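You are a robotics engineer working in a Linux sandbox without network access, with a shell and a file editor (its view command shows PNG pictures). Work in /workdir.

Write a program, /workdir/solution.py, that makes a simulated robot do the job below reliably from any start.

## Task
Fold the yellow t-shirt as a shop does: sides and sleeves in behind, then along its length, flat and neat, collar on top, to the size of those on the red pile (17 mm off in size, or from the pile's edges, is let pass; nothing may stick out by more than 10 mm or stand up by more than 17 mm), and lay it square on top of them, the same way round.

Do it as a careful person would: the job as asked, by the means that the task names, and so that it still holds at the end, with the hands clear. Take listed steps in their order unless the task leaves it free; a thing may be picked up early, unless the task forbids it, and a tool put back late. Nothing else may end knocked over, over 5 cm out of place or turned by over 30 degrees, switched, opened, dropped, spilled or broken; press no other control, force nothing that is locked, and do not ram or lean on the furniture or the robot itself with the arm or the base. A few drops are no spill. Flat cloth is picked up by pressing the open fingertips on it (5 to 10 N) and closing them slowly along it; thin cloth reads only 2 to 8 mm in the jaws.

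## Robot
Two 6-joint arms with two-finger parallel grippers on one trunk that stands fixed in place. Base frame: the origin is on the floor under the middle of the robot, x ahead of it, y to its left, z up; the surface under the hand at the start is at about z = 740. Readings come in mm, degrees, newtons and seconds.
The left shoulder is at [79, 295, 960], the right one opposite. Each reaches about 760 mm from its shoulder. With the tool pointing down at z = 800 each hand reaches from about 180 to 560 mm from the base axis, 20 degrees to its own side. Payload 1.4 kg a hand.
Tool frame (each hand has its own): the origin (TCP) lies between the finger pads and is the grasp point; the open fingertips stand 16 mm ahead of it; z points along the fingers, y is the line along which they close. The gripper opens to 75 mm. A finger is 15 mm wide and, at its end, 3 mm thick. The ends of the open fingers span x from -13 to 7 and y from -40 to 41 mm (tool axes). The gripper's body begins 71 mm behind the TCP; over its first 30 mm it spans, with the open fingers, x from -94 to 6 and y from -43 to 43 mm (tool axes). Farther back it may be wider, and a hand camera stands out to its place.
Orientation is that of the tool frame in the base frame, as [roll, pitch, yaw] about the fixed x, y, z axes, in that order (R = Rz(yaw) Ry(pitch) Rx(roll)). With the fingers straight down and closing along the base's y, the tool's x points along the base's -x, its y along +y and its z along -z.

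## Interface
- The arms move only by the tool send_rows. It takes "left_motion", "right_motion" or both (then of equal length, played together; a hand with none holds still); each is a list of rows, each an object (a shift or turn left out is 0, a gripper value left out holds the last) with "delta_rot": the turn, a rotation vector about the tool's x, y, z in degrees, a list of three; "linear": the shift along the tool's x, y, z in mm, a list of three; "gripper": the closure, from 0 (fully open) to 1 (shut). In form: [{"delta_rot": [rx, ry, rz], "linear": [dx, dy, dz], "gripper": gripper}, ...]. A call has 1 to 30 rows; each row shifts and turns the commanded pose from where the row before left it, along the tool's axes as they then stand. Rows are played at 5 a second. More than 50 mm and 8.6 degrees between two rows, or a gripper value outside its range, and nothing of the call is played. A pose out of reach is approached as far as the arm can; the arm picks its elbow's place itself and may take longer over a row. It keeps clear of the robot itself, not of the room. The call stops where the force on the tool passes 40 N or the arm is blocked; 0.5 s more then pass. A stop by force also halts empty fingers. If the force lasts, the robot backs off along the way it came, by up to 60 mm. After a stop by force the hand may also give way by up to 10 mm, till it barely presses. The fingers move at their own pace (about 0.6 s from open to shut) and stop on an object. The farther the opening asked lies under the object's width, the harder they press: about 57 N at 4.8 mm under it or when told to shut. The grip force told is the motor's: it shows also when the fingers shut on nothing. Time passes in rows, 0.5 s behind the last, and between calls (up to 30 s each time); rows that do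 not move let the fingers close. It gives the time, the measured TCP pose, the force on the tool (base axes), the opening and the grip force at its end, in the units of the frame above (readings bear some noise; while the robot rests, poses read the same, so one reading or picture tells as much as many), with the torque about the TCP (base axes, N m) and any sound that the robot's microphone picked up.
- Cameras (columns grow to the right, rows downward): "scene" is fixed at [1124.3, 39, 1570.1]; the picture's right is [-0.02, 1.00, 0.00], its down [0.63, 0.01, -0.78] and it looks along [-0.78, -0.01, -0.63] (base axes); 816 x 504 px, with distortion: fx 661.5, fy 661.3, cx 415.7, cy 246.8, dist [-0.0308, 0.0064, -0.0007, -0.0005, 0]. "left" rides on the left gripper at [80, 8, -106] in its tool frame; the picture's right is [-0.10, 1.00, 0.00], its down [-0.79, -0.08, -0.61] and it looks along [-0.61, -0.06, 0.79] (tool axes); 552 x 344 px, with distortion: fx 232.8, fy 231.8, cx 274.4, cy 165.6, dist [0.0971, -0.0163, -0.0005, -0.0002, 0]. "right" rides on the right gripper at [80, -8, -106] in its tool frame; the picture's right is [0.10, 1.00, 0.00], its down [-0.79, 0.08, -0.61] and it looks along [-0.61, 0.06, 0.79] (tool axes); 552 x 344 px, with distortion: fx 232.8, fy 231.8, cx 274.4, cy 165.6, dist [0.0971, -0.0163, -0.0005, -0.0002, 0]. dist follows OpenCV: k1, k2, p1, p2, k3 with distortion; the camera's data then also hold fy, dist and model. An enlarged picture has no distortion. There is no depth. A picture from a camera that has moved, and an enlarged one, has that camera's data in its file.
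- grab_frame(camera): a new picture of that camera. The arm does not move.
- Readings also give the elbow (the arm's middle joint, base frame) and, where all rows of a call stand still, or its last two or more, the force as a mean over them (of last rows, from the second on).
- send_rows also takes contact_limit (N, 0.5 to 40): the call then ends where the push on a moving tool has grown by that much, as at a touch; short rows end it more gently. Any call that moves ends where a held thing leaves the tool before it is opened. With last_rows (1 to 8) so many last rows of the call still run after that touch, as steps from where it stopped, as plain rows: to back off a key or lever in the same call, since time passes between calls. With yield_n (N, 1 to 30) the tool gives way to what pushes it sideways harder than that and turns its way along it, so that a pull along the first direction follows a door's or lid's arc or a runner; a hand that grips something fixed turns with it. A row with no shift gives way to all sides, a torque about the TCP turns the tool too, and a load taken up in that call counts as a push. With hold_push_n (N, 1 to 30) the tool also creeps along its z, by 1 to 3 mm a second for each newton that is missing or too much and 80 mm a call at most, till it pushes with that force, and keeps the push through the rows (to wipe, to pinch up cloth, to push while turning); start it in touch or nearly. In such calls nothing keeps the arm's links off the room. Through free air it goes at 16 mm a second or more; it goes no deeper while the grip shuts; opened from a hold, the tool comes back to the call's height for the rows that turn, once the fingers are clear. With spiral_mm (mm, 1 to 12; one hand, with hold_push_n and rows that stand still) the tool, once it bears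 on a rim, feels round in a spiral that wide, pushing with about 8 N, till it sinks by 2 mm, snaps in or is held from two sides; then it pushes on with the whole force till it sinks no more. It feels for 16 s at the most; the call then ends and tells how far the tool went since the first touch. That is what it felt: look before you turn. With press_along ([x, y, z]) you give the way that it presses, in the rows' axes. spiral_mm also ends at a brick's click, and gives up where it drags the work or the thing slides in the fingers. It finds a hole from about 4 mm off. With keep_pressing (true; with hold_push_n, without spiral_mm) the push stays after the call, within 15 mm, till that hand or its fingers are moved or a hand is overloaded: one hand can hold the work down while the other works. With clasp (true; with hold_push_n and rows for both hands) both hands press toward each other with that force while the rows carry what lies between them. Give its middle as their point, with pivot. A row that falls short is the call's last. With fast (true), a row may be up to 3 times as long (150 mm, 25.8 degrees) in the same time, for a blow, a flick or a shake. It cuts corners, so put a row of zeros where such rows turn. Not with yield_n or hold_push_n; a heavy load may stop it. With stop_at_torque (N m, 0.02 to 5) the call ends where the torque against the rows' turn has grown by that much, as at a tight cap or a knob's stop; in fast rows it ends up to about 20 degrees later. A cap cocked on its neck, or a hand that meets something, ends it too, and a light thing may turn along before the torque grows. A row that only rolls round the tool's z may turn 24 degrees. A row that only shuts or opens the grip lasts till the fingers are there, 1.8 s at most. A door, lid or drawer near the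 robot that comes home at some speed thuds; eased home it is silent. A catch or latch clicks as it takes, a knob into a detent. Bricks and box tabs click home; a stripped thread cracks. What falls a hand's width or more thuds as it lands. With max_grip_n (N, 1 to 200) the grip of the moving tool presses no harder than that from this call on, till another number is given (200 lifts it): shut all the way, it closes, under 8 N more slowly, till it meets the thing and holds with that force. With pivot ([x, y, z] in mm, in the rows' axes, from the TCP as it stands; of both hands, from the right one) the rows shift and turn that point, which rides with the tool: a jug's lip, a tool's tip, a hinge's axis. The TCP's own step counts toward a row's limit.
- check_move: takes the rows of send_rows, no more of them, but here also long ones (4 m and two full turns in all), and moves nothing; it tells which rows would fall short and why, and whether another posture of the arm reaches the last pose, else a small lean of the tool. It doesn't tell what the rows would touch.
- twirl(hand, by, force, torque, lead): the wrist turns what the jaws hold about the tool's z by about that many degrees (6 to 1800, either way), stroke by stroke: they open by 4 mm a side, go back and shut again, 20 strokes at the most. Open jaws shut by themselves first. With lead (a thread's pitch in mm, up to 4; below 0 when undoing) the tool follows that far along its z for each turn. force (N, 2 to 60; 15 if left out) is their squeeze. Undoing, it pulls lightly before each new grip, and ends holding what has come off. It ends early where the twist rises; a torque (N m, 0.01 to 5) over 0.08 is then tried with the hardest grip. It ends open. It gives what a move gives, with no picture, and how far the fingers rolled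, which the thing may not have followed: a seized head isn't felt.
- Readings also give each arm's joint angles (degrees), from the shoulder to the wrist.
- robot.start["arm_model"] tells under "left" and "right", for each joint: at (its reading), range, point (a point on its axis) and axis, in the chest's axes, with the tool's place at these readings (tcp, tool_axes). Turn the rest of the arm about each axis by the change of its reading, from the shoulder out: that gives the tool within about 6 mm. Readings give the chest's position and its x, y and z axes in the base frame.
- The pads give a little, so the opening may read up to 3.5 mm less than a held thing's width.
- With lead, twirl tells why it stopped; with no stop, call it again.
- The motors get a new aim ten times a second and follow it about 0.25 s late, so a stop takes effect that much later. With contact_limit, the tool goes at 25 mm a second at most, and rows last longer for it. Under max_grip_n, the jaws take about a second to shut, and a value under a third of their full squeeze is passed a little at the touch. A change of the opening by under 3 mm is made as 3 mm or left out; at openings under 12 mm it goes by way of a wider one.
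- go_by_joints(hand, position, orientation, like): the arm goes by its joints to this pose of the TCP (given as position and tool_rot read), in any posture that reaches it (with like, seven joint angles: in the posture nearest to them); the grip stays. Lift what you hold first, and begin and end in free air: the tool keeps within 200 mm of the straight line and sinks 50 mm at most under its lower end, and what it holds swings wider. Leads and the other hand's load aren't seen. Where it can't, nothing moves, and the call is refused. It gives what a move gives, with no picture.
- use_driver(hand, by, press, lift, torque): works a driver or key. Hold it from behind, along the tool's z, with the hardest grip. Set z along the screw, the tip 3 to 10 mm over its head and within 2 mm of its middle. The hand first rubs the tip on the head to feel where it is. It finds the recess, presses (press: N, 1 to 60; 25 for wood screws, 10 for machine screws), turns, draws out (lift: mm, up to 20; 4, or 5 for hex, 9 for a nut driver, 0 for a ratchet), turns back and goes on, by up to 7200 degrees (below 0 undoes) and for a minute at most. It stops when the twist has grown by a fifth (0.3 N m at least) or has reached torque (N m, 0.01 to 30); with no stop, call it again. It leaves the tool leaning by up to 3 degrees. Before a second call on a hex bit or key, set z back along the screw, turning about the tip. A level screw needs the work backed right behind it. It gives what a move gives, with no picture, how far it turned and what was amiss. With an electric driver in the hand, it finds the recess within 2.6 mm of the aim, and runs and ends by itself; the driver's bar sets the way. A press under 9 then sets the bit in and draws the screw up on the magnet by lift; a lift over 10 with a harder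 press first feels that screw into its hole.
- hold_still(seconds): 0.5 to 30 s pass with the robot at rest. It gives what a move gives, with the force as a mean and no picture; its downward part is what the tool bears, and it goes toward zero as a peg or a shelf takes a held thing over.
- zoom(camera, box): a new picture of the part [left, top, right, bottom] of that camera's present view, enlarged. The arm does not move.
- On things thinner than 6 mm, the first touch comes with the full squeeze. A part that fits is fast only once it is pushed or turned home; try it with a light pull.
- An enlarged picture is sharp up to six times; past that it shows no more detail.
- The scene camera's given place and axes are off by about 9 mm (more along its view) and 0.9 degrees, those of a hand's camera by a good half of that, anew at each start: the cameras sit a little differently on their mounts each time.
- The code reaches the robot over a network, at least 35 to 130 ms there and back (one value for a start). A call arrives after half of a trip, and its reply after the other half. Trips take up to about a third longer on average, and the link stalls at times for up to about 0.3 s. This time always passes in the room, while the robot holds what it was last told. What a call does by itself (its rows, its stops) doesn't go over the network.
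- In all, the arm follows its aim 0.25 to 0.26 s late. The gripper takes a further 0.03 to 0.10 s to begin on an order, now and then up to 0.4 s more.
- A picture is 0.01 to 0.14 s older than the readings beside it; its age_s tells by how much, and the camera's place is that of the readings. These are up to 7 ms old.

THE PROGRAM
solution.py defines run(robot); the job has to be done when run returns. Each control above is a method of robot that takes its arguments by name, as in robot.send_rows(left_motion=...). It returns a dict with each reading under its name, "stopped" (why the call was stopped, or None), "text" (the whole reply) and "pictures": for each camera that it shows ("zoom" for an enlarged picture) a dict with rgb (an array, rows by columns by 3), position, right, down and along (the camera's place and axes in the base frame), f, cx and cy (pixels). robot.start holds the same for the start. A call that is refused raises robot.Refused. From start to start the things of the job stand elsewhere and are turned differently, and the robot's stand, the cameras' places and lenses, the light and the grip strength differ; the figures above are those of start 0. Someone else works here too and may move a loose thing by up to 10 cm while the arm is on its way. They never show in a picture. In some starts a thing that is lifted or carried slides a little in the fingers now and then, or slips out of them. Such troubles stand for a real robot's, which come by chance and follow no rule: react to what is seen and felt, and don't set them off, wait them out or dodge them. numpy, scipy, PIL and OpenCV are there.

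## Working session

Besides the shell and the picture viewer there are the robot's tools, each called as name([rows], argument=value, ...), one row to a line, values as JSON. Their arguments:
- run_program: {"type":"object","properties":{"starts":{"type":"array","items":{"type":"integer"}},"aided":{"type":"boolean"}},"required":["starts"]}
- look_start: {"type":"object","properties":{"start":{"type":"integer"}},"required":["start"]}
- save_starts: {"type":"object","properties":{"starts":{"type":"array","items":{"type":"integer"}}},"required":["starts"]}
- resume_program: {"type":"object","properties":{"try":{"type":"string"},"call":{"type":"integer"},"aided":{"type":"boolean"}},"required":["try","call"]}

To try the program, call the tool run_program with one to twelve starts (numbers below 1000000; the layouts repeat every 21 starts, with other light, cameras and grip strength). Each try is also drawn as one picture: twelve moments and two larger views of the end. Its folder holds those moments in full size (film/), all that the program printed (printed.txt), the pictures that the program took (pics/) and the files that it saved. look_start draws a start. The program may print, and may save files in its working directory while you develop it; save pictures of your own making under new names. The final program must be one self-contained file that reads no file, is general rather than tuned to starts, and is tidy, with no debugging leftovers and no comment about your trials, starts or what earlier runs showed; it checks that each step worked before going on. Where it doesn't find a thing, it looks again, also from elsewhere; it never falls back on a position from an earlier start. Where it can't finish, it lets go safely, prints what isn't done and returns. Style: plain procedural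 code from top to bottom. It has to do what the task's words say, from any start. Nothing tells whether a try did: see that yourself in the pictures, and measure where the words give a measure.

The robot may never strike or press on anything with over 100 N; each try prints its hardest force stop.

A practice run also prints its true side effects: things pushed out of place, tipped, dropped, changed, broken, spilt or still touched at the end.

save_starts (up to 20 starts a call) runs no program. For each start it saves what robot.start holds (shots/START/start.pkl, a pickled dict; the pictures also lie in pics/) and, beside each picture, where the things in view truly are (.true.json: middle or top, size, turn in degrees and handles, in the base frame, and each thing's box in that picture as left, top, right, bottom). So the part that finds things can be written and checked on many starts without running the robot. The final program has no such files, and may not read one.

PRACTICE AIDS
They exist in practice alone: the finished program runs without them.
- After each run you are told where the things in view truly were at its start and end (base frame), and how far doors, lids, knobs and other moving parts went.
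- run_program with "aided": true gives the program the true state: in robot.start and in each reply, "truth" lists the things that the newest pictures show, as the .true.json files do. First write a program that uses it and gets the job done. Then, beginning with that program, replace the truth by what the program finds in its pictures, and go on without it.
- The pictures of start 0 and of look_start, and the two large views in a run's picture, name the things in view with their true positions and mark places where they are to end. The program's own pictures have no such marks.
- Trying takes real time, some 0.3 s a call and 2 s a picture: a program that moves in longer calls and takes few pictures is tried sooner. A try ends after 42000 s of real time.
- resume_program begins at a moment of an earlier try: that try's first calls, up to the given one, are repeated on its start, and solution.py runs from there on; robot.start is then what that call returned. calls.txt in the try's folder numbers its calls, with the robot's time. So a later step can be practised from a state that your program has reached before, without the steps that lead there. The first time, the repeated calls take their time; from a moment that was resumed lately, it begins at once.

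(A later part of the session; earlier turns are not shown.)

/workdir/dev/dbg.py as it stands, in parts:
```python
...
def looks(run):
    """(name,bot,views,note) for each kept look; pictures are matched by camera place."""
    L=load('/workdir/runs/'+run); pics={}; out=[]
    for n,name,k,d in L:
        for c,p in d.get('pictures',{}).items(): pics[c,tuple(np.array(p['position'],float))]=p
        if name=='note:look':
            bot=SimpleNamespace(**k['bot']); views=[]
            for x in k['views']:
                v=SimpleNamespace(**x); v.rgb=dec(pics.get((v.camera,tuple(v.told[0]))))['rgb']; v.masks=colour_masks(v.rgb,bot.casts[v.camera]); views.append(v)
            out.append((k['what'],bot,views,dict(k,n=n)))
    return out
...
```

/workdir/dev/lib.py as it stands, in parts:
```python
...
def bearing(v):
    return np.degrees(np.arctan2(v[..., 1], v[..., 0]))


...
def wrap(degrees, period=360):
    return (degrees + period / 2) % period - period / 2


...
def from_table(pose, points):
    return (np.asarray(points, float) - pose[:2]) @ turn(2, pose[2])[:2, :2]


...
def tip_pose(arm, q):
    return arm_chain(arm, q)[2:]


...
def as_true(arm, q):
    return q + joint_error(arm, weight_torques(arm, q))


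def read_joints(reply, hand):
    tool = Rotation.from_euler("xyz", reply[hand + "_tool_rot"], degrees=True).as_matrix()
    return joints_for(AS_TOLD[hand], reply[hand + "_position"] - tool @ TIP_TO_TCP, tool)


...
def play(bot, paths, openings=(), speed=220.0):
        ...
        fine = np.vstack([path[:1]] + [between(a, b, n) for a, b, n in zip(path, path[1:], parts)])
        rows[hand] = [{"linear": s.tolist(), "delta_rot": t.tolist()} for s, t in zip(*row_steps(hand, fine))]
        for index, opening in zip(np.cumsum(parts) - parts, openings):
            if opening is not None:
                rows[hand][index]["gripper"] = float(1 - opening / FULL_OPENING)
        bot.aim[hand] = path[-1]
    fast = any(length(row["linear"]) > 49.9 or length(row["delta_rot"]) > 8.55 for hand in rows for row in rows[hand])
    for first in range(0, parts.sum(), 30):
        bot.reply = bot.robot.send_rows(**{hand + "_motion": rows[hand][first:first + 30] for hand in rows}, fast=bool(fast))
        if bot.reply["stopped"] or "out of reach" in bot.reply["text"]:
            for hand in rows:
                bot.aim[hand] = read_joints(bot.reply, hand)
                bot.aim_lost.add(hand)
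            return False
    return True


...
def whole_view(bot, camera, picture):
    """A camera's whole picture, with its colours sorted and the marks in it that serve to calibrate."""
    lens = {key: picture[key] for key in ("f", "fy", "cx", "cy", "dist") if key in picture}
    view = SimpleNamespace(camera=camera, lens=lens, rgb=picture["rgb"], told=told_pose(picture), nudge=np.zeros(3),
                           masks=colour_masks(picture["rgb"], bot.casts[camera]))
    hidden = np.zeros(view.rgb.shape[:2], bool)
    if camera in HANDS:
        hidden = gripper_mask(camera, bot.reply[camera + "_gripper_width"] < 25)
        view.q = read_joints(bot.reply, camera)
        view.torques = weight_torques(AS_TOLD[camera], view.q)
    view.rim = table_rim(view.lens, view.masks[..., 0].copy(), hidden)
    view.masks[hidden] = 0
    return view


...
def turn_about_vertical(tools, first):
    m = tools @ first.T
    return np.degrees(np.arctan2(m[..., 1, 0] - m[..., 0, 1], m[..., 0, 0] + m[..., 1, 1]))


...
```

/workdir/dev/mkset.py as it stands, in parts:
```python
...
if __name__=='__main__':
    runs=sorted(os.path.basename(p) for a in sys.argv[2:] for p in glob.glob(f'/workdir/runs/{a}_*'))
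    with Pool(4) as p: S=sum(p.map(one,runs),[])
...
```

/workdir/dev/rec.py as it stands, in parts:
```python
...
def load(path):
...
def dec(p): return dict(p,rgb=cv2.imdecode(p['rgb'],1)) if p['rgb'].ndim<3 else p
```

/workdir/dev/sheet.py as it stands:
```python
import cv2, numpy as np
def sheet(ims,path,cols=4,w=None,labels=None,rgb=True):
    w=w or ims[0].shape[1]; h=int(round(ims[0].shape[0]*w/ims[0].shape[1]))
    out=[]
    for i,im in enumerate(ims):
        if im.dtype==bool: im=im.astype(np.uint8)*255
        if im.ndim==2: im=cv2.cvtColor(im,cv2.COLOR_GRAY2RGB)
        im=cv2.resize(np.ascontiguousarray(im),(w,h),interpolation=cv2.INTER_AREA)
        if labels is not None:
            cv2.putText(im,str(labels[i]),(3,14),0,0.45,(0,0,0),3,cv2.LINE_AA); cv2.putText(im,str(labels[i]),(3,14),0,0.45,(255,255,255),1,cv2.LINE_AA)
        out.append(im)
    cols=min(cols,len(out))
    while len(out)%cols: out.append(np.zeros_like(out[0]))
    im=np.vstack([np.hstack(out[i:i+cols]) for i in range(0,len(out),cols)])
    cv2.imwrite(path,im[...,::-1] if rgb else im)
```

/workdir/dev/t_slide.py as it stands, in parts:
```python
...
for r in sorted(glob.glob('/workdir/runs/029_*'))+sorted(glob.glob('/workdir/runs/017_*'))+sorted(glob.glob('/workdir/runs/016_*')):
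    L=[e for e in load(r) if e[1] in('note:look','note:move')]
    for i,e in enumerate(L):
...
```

```bash
cd /workdir/dev; cat > t_tow.py <<'E'
from dbg import *
import glob,os
for r in sum((sorted(glob.glob(f'/workdir/runs/{a}_*')) for a in sys.argv[1:]),[]):
    A=load(r); L=[e for e in A if e[1] in('note:look','note:move','note:box')]
    for i,e in enumerate(L):
        if e[1]=='note:move' and e[2]['kind'] in('tow','nudge','draw'):
            a=[x for x in L[:i] if x[1]=='note:look'][-1]; b0=[x for x in L[:i] if x[1]=='note:box']; b1=[x for x in L[i:] if x[1]=='note:box']
            if not b0 or not b1: continue
            b0,b1=b0[-1][2],b1[0][2]; bot=SimpleNamespace(**a[2]['bot']); P=bot.pile.pose; (h,q),=e[2]['paths'].items()
            t,T=tip_pose(bot.arms[h],q[[0,-3]]); R=[x[3] for x in A if x[1]=='send_rows' and e[0]<x[0]<e[0]+7]; R=[x for x in R if x[h+'_gripper_width']<20]
            if not R: continue
            g0,g1=[tip_pose(bot.arms[h],as_true(bot.arms[h],read_joints(x,h))) for x in (R[0],R[-1])]
            rel=lambda p:np.r_[from_table(P,p[:2]),wrap(p[2]-P[2])]
            y=[t for t in a[2]['truth'] or [] if 'yellow' in t['name']]
            print(os.path.basename(r).replace('_start',':'),e[0],e[2]['kind'],h[0],'w',R[0][h+'_gripper_width'],R[-1][h+'_gripper_width'],'from',rel(b0['pose']),b0['size'],'grip',from_table(b0['pose'],g0[0][:2]),'pull',from_table(P,g1[0][:2])-from_table(P,g0[0][:2]),'twist %.0f'%(turn_about_vertical(g1[1],g0[1])),'to',rel(b1['pose']),b1['size'],'grip',from_table(b1['pose'],g1[0][:2]),'com',from_table(b0['pose'],y[0]['centre'][:2]) if y else '')
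E
./py t_tow.py 026 027 028 029 | sort -k3,3 -s
```

```text
028:2 50 draw l w 6.1 5.4 from [6.1 8.8 8. ] [220.6 185.2] grip [-92.7   5.2] pull [-5.6  4.7] twist -4 to [-0.4  9.   4.1] [223.  180.4] grip [-91.7   3.2] com [-7.8  3.6]
029:21 238 nudge r w 7.8 7.4 from [-10.9   1.4   5.7] [218.8 195.8] grip [-1.7 75.5] pull [12.3  6.9] twist -1 to [-5.4  8.6  4.5] [224.2 195.6] grip [ 3.4 74.7] com [-12.    1.6]
029:21 250 nudge r w 5.0 4.6 from [-5.4  8.6  4.5] [224.2 195.6] grip [ 35.5 -83.9] pull [-4.  -9.7] twist 1 to [-5.4  3.3  3.1] [222.5 203.6] grip [ 33.3 -87.1] com [-11.9   2.7]
029:22 272 nudge r w 3.4 1.8 from [-16.2   4.2   5.3] [217.7 189.6] grip [ 40.5 -84. ] pull [ -0.6 -11.5] twist -8 to [-15.2   3.1   5. ] [218.3 189.6] grip [ 38.3 -94.1] com [-11.4   2.3]
029:22 284 nudge r w 6.8 3.2 from [-15.2   3.1   5. ] [218.3 189.6] grip [-54.2  76.5] pull [8.4 9.2] twist -8 to [-17.2   8.    3.8] [218.7 191.4] grip [-45.2  79. ] com [-11.9   1.5]
029:22 296 nudge r w 5.2 3.4 from [-17.2   8.    3.8] [218.7 191.4] grip [ 39.4 -84.6] pull [  3. -12.] twist -7 to [-14.6   3.2   2.4] [218.6 190.6] grip [ 41.5 -90.8] com [-9.9  2.6]
029:22 321 nudge r w 6.2 4.0 from [-14.9   4.2   2.8] [218.8 192.3] grip [ 40.9 -80.9] pull [ 4.3 -6.7] twist -5 to [-12.5   1.8   2.8] [218.  191.8] grip [ 42.5 -85.4] com [-10.7   1.5]
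029:29 371 nudge r w 5.3 4.6 from [-18.8   7.3   8.7] [217.2 191.7] grip [ 45.2 -80. ] pull [ -3.5 -18.6] twist -6 to [-17.3  -1.    3.6] [217.7 192. ] grip [ 46.4 -85.7] com [-11.4  -0.2]
029:29 383 nudge r w 4.0 3.6 from [-17.3  -1.    3.6] [217.7 192. ] grip [-53.8  79.8] pull [6.2 6. ] twist -4 to [-18.5   0.1   2.1] [215.8 193.7] grip [-48.2  83.1] com [-9.8 -2.5]
029:32 240 nudge r w 5.9 3.6 from [-12.   -2.    9.6] [226.7 197.7] grip [-16.1  76.7] pull [23.  13.4] twist -11 to [-5.4  5.5  6.1] [229.4 193.6] grip [-3.8 79.6] com [-10.    6.7]
029:32 252 nudge r w 3.0 3.0 from [-5.4  5.5  6.1] [229.4 193.6] grip [-60.1  81.2] pull [5.8 9.9] twist -7 to [-4.7  9.4  3.2] [224.5 195. ] grip [-58.7  83.8] com [-10.9   6.7]
029:32 492 nudge r w 3.0 3.0 from [-4.6 -1.4  8.5] [229.  207.4] grip [-67.3 102.4] pull [11.5 16.1] twist -8 to [-13.3  10.6   5.2] [228.7 215.5] grip [-52.6 100.6] com [-10.5   5.4]
029:39 387 nudge r w 3.7 3.7 from [-8.1  9.5 10.6] [239.1 193.8] grip [ 37.1 -75.8] pull [ -9.9 -20.6] twist -6 to [-5.  -2.7  6.3] [235.9 195.8] grip [ 28.8 -79.8] com [-9.9  4.1]
029:39 399 nudge r w 6.4 3.7 from [-5.  -2.7  6.3] [235.9 195.8] grip [-59.4  77.4] pull [11.3 12.5] twist -12 to [-7.2  2.8  3.2] [236.1 192.7] grip [-49.6  80.2] com [-11.1   3.9]
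029:39 411 nudge r w 6.4 3.9 from [-7.2  2.8  3.2] [236.1 192.7] grip [ 41.4 -72.1] pull [ 0.7 -7.4] twist 1 to [-2.4  1.3  2.3] [235.7 196.7] grip [ 38.1 -77.1] com [-9.3  4.8]
029:51 381 nudge r w 4.2 4.2 from [-22.5  -1.7   7.7] [222.7 196.6] grip [-11.4  79.4] pull [21.8 11.9] twist -12 to [-11.7   8.1   2.6] [220.7 196.6] grip [-7.3 79.7] com [-6.4  5.9]
029:51 393 nudge r w 3.1 3.1 from [-11.7   8.1   2.6] [220.7 196.6] grip [ 39.9 -81.2] pull [ 3.  -8.7] twist 1 to [-10.9   5.5   2.1] [221.3 199.8] grip [ 42.6 -87. ] com [-8.9  6.1]
029:51 405 nudge r w 3.4 3.4 from [-10.9   5.5   2.1] [221.3 199.8] grip [ 40.3 -83. ] pull [ 2.  -5.3] twist 2 to [-11.3   1.7   1.5] [220.4 201.8] grip [ 43.4 -84.3] com [-9.1  5.1]
026:2 14 tow r w 7.9 4.0 from [129.2 237.7   4.1] [206.3 178.5] grip [-39.9 -71.1] pull [ -75.7 -118.8] twist -2 to [10.5  2.5  0.3] [221.6 184.3] grip [ 8.5 42.6] com [0.2 3.6]
027:2 25 tow r w 7.9 7.2 from [165.  268.2 -12.8] [208.9 180. ] grip [-23.  -75.5] pull [ -89.  -159.2] twist 7 to [14.6 -1.  -1.5] [211.4 183.1] grip [21.1 42.2] com [0.3 0.2]
028:2 14 tow r w 6.8 4.0 from [107.6 234.5   4.8] [206.7 179.6] grip [-35.1 -77.1] pull [ -66.2 -120.2] twist -4 to [6.5 8.6 7.9] [220.3 186. ] grip [ 9.8 24.7] com [1.  3.1]
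029:21 226 tow r w 7.4 4.6 from [139.8 267.4  -4.2] [220.1 189.2] grip [-51.5 -76.1] pull [-142.1 -267.3] twist 1 to [-10.9   1.4   5.7] [218.8 195.8] grip [-55.5 -68.2] com [-8.6 -3.1]
029:22 260 tow r w 8.4 7.8 from [ 91.4 265.1   2.9] [218.3 188.8] grip [-31.9 -79.9] pull [-107.9 -260.9] twist -5 to [-16.2   4.2   5.3] [217.7 189.6] grip [-35.3 -78.6] com [-8.8  3.1]
029:29 359 tow r w 5.0 4.6 from [194.9 268.8 -11.4] [217.  187.5] grip [-60.9 -80.3] pull [-188.1 -281.5] twist 12 to [-18.8   7.3   8.7] [217.2 191.7] grip [-62.4 -78. ] com [-10.    0.8]
029:32 228 tow r w 5.6 5.0 from [ 78.3 246.6  -3.3] [229. 187.] grip [-36.9 -76.1] pull [ -81.3 -246.4] twist 6 to [-12.   -2.    9.6] [226.7 197.7] grip [-43.8 -65.1] com [-10.3   4.3]
029:32 479 tow r w 3.6 3.3 from [ 95.4 246.9  -7.5] [229.6 189.7] grip [-42.8 -84.8] pull [ -91.1 -252.9] twist 8 to [-4.6 -1.4  8.5] [229.  207.4] grip [-56.4 -75.6] com [-13.3   3. ]
029:36 283 tow r w 2.9 2.9 from [ 64.1 261.3  -3.3] [214.7 195.6] grip [-20.4 -82.4] pull [ -72.2 -260.5] twist 0 to [-2.6 27.  17.3] [223.2 216.6] grip [-61.2 -93.3] com [-5.6  0.2]
029:39 374 tow r w 3.2 3.0 from [362.8 293.7  -2.5] [203.9 182.5] grip [-79.1 -73.2] pull [-375.1 -299.3] twist 2 to [-8.1  9.5 10.6] [239.1 193.8] grip [-100.5  -67.6] com [2.3 5.2]
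029:40 479 tow r w 3.4 3.4 from [ 98.8 268.5   3.1] [228.7 190.4] grip [-34.1 -76.7] pull [-117.6 -261.9] twist -3 to [ -4.3  30.3 -28.1] [245.6 226. ] grip [   9.  -111.1] com [-13.1   4.4]
029:41 225 tow r w 3.4 3.4 from [136.5 267.7  -2.2] [211.8 184.1] grip [-43.5 -77.2] pull [-147.8 -268.1] twist -0 to [-3.3 31.3 23.1] [232.5 222.9] grip [-92.2 -77.2] com [-6.2 -0.6]
029:51 369 tow r w 5.5 3.1 from [289.2 314.    5.6] [208.  192.7] grip [-71.5 -82. ] pull [-313.6 -308.5] twist -4 to [-22.5  -1.7   7.7] [222.7 196.6] grip [-75.4 -72. ] com [-1.   0.2]
```

```bash
cd /workdir/dev; ./py show2.py 029 length,tow,nudge,pats cols=9 size=330 res=1.85
```

```text
(no output)
```

View /workdir/view/a.png

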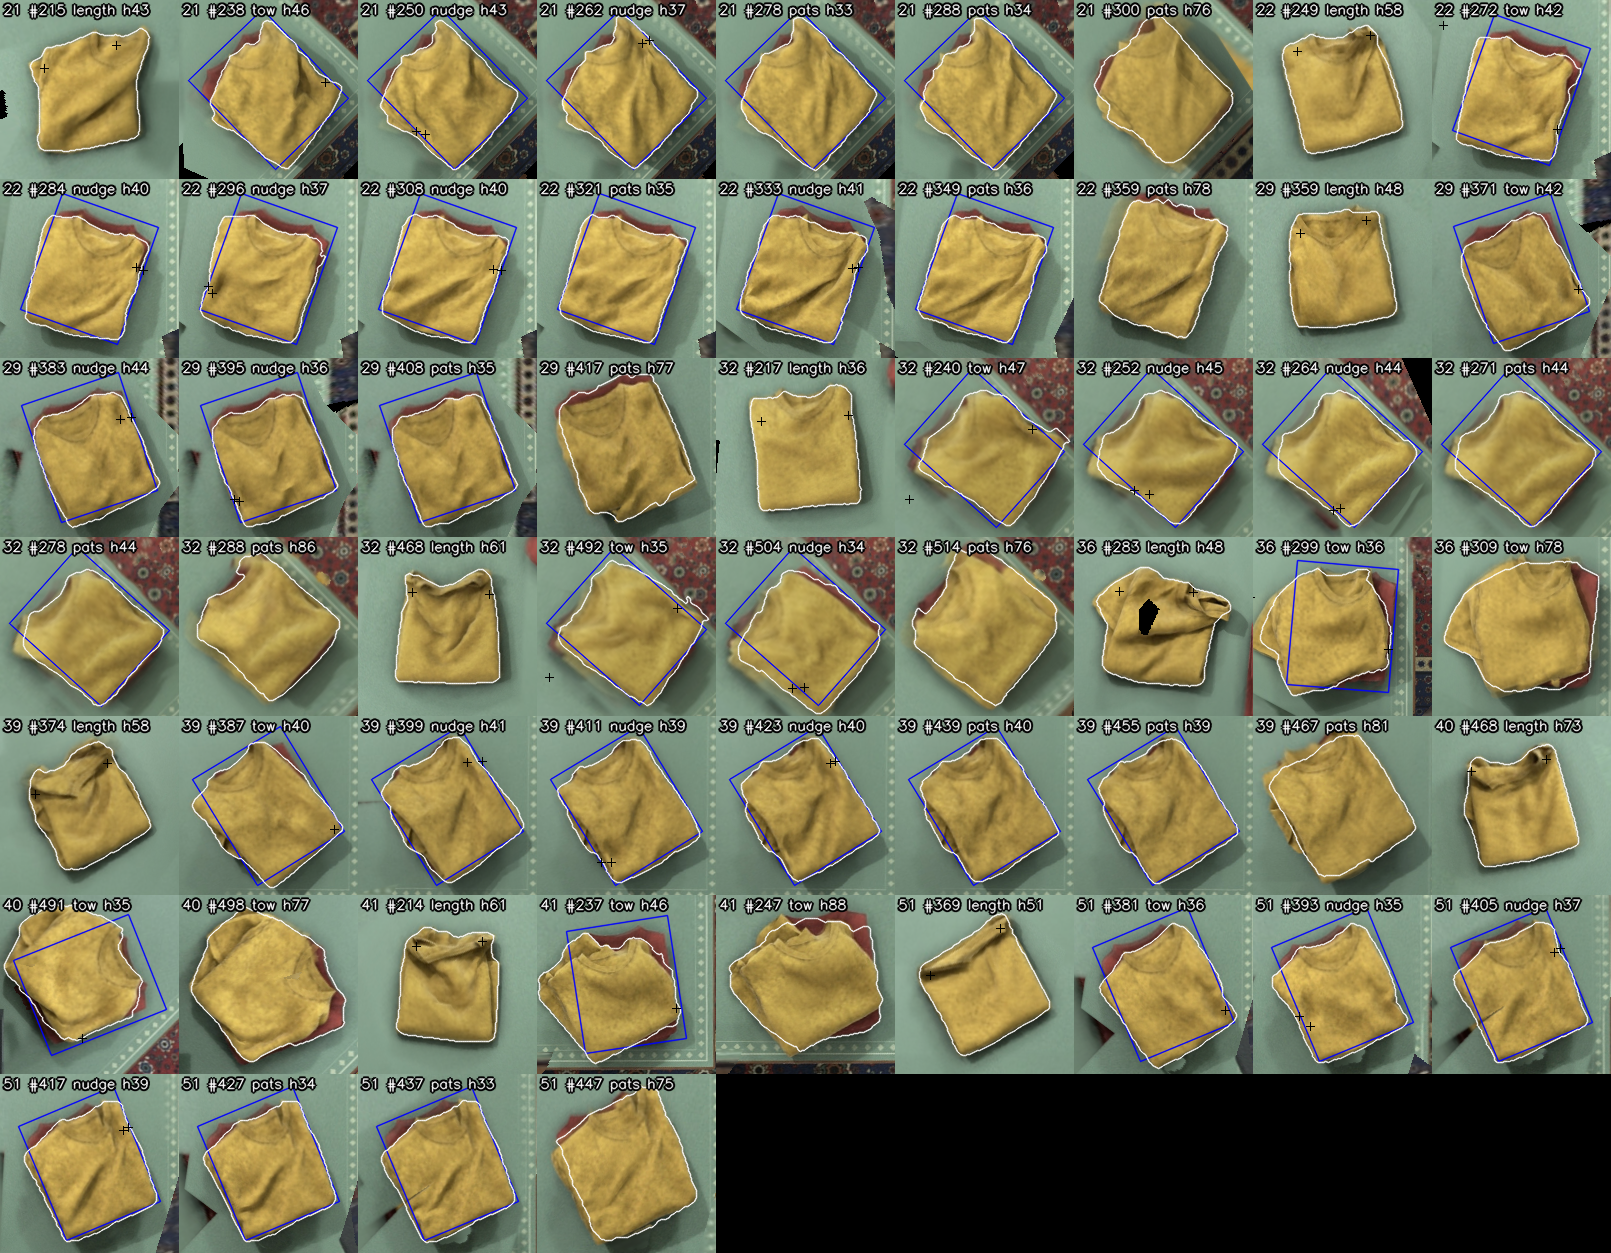

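```bash
cd /workdir/dev; cat > t_tow2.py <<'E'
from dbg import *
import glob,os
ims=[];lab=[]
for r in sum((sorted(glob.glob(f'/workdir/runs/{a}_*')) for a in sys.argv[2:]),[]):
    A=load(r)
    for i,e in enumerate(A):
        if e[1]=='note:move' and e[2]['kind']==sys.argv[1]:
            a=[x for x in A[:i] if x[1]=='note:look'][-1]; bot=SimpleNamespace(**a[2]['bot'])
            for h,q in e[2]['paths'].items():
                R=[x for x in A[i:i+12] if x[1]=='send_rows'][:3]; t0,T0=tip_pose(bot.arms[h],q[0])
                t,T=tip_pose(bot.arms[h],as_true(bot.arms[h],read_joints(R[1][3],h)))
                print(r[-11:],e[0],h,'w',R[1][3][h+'_gripper_width'],'z %.1f'%(t[2]-bot.table_z),'jaw tilt %.1f'%np.degrees(T[2,1]),'jaws %.0f'%bearing(T[:,1]),'lean %.0f'%np.degrees(np.arccos(-T[2,2])),'F',R[1][3][h+'_force'],'F0',R[0][3][h+'_force'],list(R[1][3]['pictures']),'off',(t-t0)@T0[:,1],'tz %.1f'%bot.table_z)
                Z=[x for x in A[i:i+12] if x[1]=='zoom']
                if Z: ims.append(dec(Z[0][3]['pictures']['zoom'])['rgb']); lab.append(f"{r[-7:]} {e[0]} w{R[1][3][h+'_gripper_width']}")
sheet(ims,'/workdir/view/a.png',4,w=420,labels=lab)
E
./py t_tow2.py tow 029; grep -h -A1 VERDICT ../runs/029_*/printed.txt
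```

```text
029_start21 226 right w 7.4 z 3.9 jaw tilt 1.6 jaws 130 lean 28 F [1.9, 1.9, 9.3] F0 [5.0, 3.4, 1.1] [] off 8.745869528343587 tz 739.6
029_start22 260 right w 8.4 z 3.5 jaw tilt 1.2 jaws 73 lean 20 F [-0.8, -0.6, 8.5] F0 [-7.2, 0.2, -1.3] [] off 6.731619988315198 tz 740.1
029_start29 359 right w 5.0 z 4.4 jaw tilt 1.2 jaws 98 lean 20 F [1.2, 1.6, 8.5] F0 [-9.5, -5.3, -2.4] [] off 6.621075651772693 tz 740.2
029_start32 228 right w 5.6 z 2.7 jaw tilt 1.1 jaws 135 lean 39 F [0.8, 1.3, 8.8] F0 [-10.9, -4.2, -2.0] [] off 7.416899489732575 tz 740.4
029_start32 479 right w 3.6 z 2.6 jaw tilt 1.2 jaws 131 lean 40 F [-2.0, 0.1, 7.8] F0 [-10.2, -4.9, -0.8] [] off 2.7790143677425916 tz 740.4
029_start36 283 right w 2.9 z 5.0 jaw tilt 0.8 jaws 82 lean 28 F [-1.6, -0.5, 7.3] F0 [5.5, 1.6, 0.9] [] off 6.395431115833856 tz 740.4
029_start39 374 right w 3.2 z 6.7 jaw tilt 1.6 jaws 120 lean 28 F [4.0, 1.9, 9.4] F0 [4.0, 1.3, 0.9] [] off 7.625280212069157 tz 740.1
029_start40 479 right w 3.4 z 7.0 jaw tilt 2.2 jaws 25 lean 11 F [1.2, -0.2, 9.7] F0 [2.0, -2.3, 0.7] [] off 10.44780537999431 tz 739.8
029_start41 225 right w 3.4 z 5.4 jaw tilt 1.8 jaws 97 lean 10 F [3.0, -0.3, 9.6] F0 [2.5, -0.3, 0.8] [] off 6.738466983407008 tz 740.3
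029_start51 369 right w 5.5 z 3.6 jaw tilt 1.4 jaws 118 lean 20 F [-1.0, -0.5, 6.9] F0 [0.7, 1.1, -0.1] [] off 5.301466999809851 tz 740.1
VERDICT size [-2.2 12.6] corners [-12.4  17.   -9.9   5.6   0.5  -6.7  -2.    4.7] out 9.5 red 0
   true corners [-100.9  -91.6  111.   -78.    62.5  105.1 -125.4   91.9] neck [ 77.1 -39.7] top 34.0
--
VERDICT size [-10.2   5.1] corners [-21.8   8.8 -11.5   1.5  -5.2  -3.5 -15.5   3.8] out 7.2 red 0
SPOILT it is not square on the pile the collar is not on top
--
VERDICT size [-6.6  7.5] corners [-25.5   6.5 -18.9  -0.1 -13.   -7.4 -19.6  -0.9] out 7.2 red 0
   true corners [-111.1 -101.4   77.9  -83.9   67.5   82.5 -125.    88.5] neck [75.1 15.4] top 35.0
--
VERDICT size [3.  3.8] corners [-10.2  17.2 -12.9   4.3  -1.9   0.9   0.7  13.7] out 5.0 red 0
SPOILT it is not square on the pile cloth stands up
--
VERDICT size [ 9.  26.3] corners [-19.2  33.7 -27.2  12.8  -7.5 -12.5   0.5   8.4] out 3.8 red 0
SPOILT it is not of the pile's size it is not square on the pile the collar is not on top
--
VERDICT size [12.1  7.2] corners [  0.5   7.4 -11.6   2.   -7.   -5.2   5.1   0.2] out 6.1 red 0
SPOILT cloth stands up
--
VERDICT size [-2.7 16.7] corners [-16.9  15.  -14.    7.2  -6.8  -9.4  -9.7  -1.6] out 21.0 red 0
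   true corners [-116.4  -87.5   81.7  -96.6   60.8  102.4 -122.8   94.5] neck [ 86.4 -34.5] top 33.0
```

View /workdir/view/a.png

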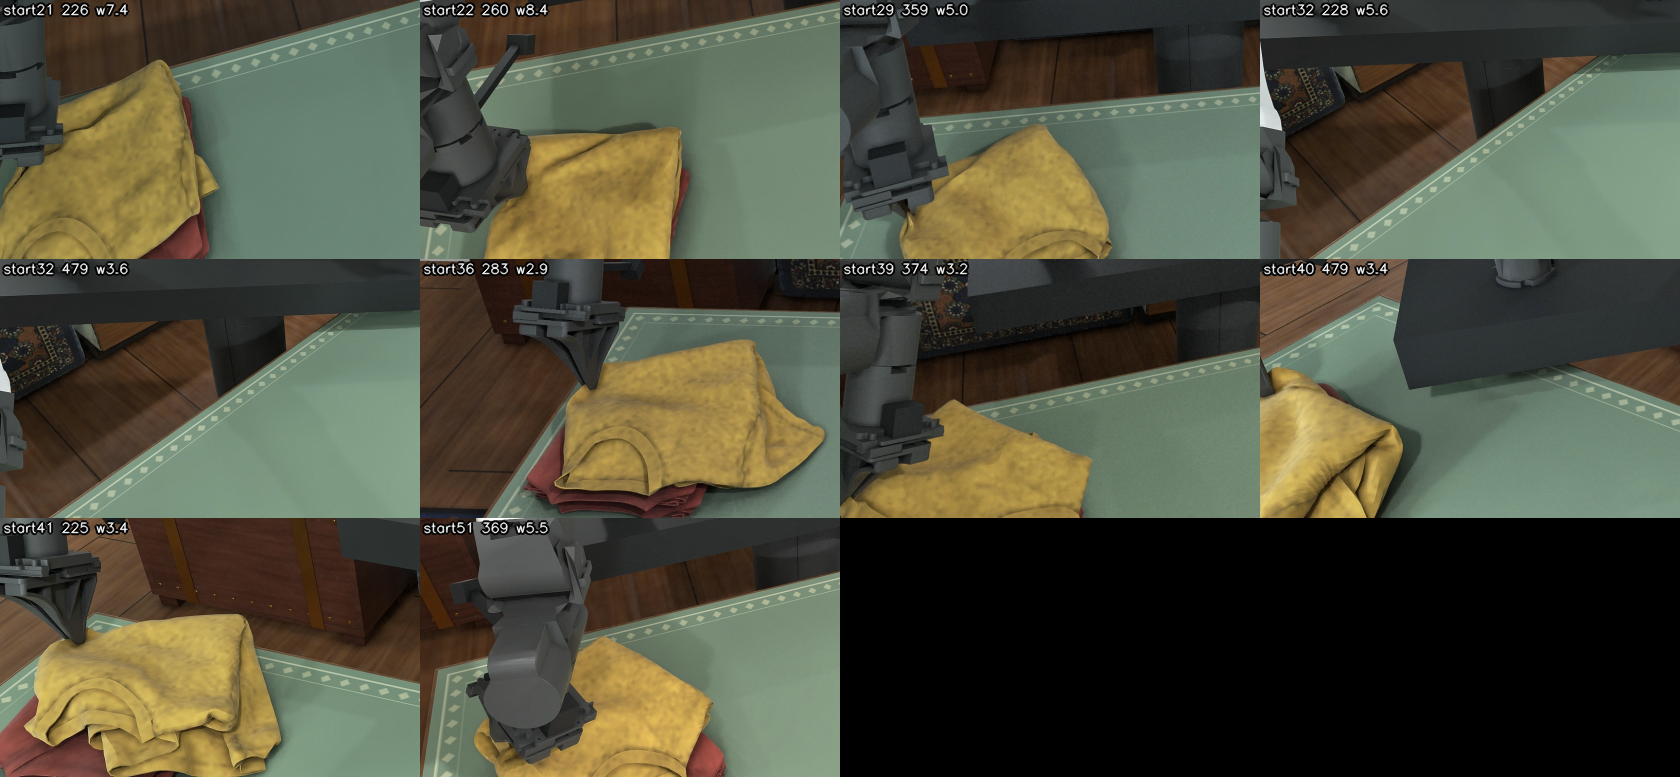

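```bash
cd /workdir; ls; ls dev; wc -l dev/parts/*; ls tries 2>/dev/null | tail -20
```

```text
dev
pics
runs
shots
solution.py
start0
view
__pycache__
both.sh
build.py
cal0.py
cal1.py
cal2.py
collars.pkl
dbg.py
ed1.py
ed2.py
ed3.py
ex.py
ex2.py
hooks.py
kin.py
layouts.pkl
lib.py
mk16.py
mkset.py
mock.py
mot0.py
neckR.pkl
parts
parts_A
parts_old1
parts_old2
parts_old3
parts_old4
parts_old5
peeks.py
py
rec.py
set016.pkl
setA.pkl
sets.py
sheet.py
show.py
show2.py
show3.py
show4.py
show5.py
show6.py
slides.pkl
summ.py
t_carry.py
t_close.py
t_col.py
t_cuff.py
t_drag.py
t_face.py
t_face2.py
t_feas.py
t_fric.py
t_gap.py
t_hard.py
t_height.py
t_held.py
t_hull.py
t_lay.py
t_lay2.py
t_layouts.py
t_match.py
t_neck.py
t_neck2.py
t_new.py
t_pile.py
t_pile2.py
t_pile3.py
t_pile4.py
t_plan.py
t_pose.py
t_rec.py
t_rep.py
t_scene.py
t_set.py
t_sh.py
t_slide.py
t_slide2.py
t_tow.py
t_tow2.py
t_track.py
t_tug.py
t_tug2.py
t_verd.py
t_ws.py
t_x3.py
t_x4.py
t_x5.py
t_x6.py
v.py
vis0.py
x1.py
x2.py
x3.py
x4.py
x5.py
x6.py
x7.py
x8.py
   110 dev/parts/p0_head.py
   215 dev/parts/p1_arm.py
   390 dev/parts/p2_sight.py
   214 dev/parts/p2z_shape.py
   403 dev/parts/p3_hands.py
   254 dev/parts/p4_spread.py
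   208 dev/parts/p5_fold.py
   174 dev/parts/p6_pile.py
    27 dev/parts/p7_run.py
  1995 total
```

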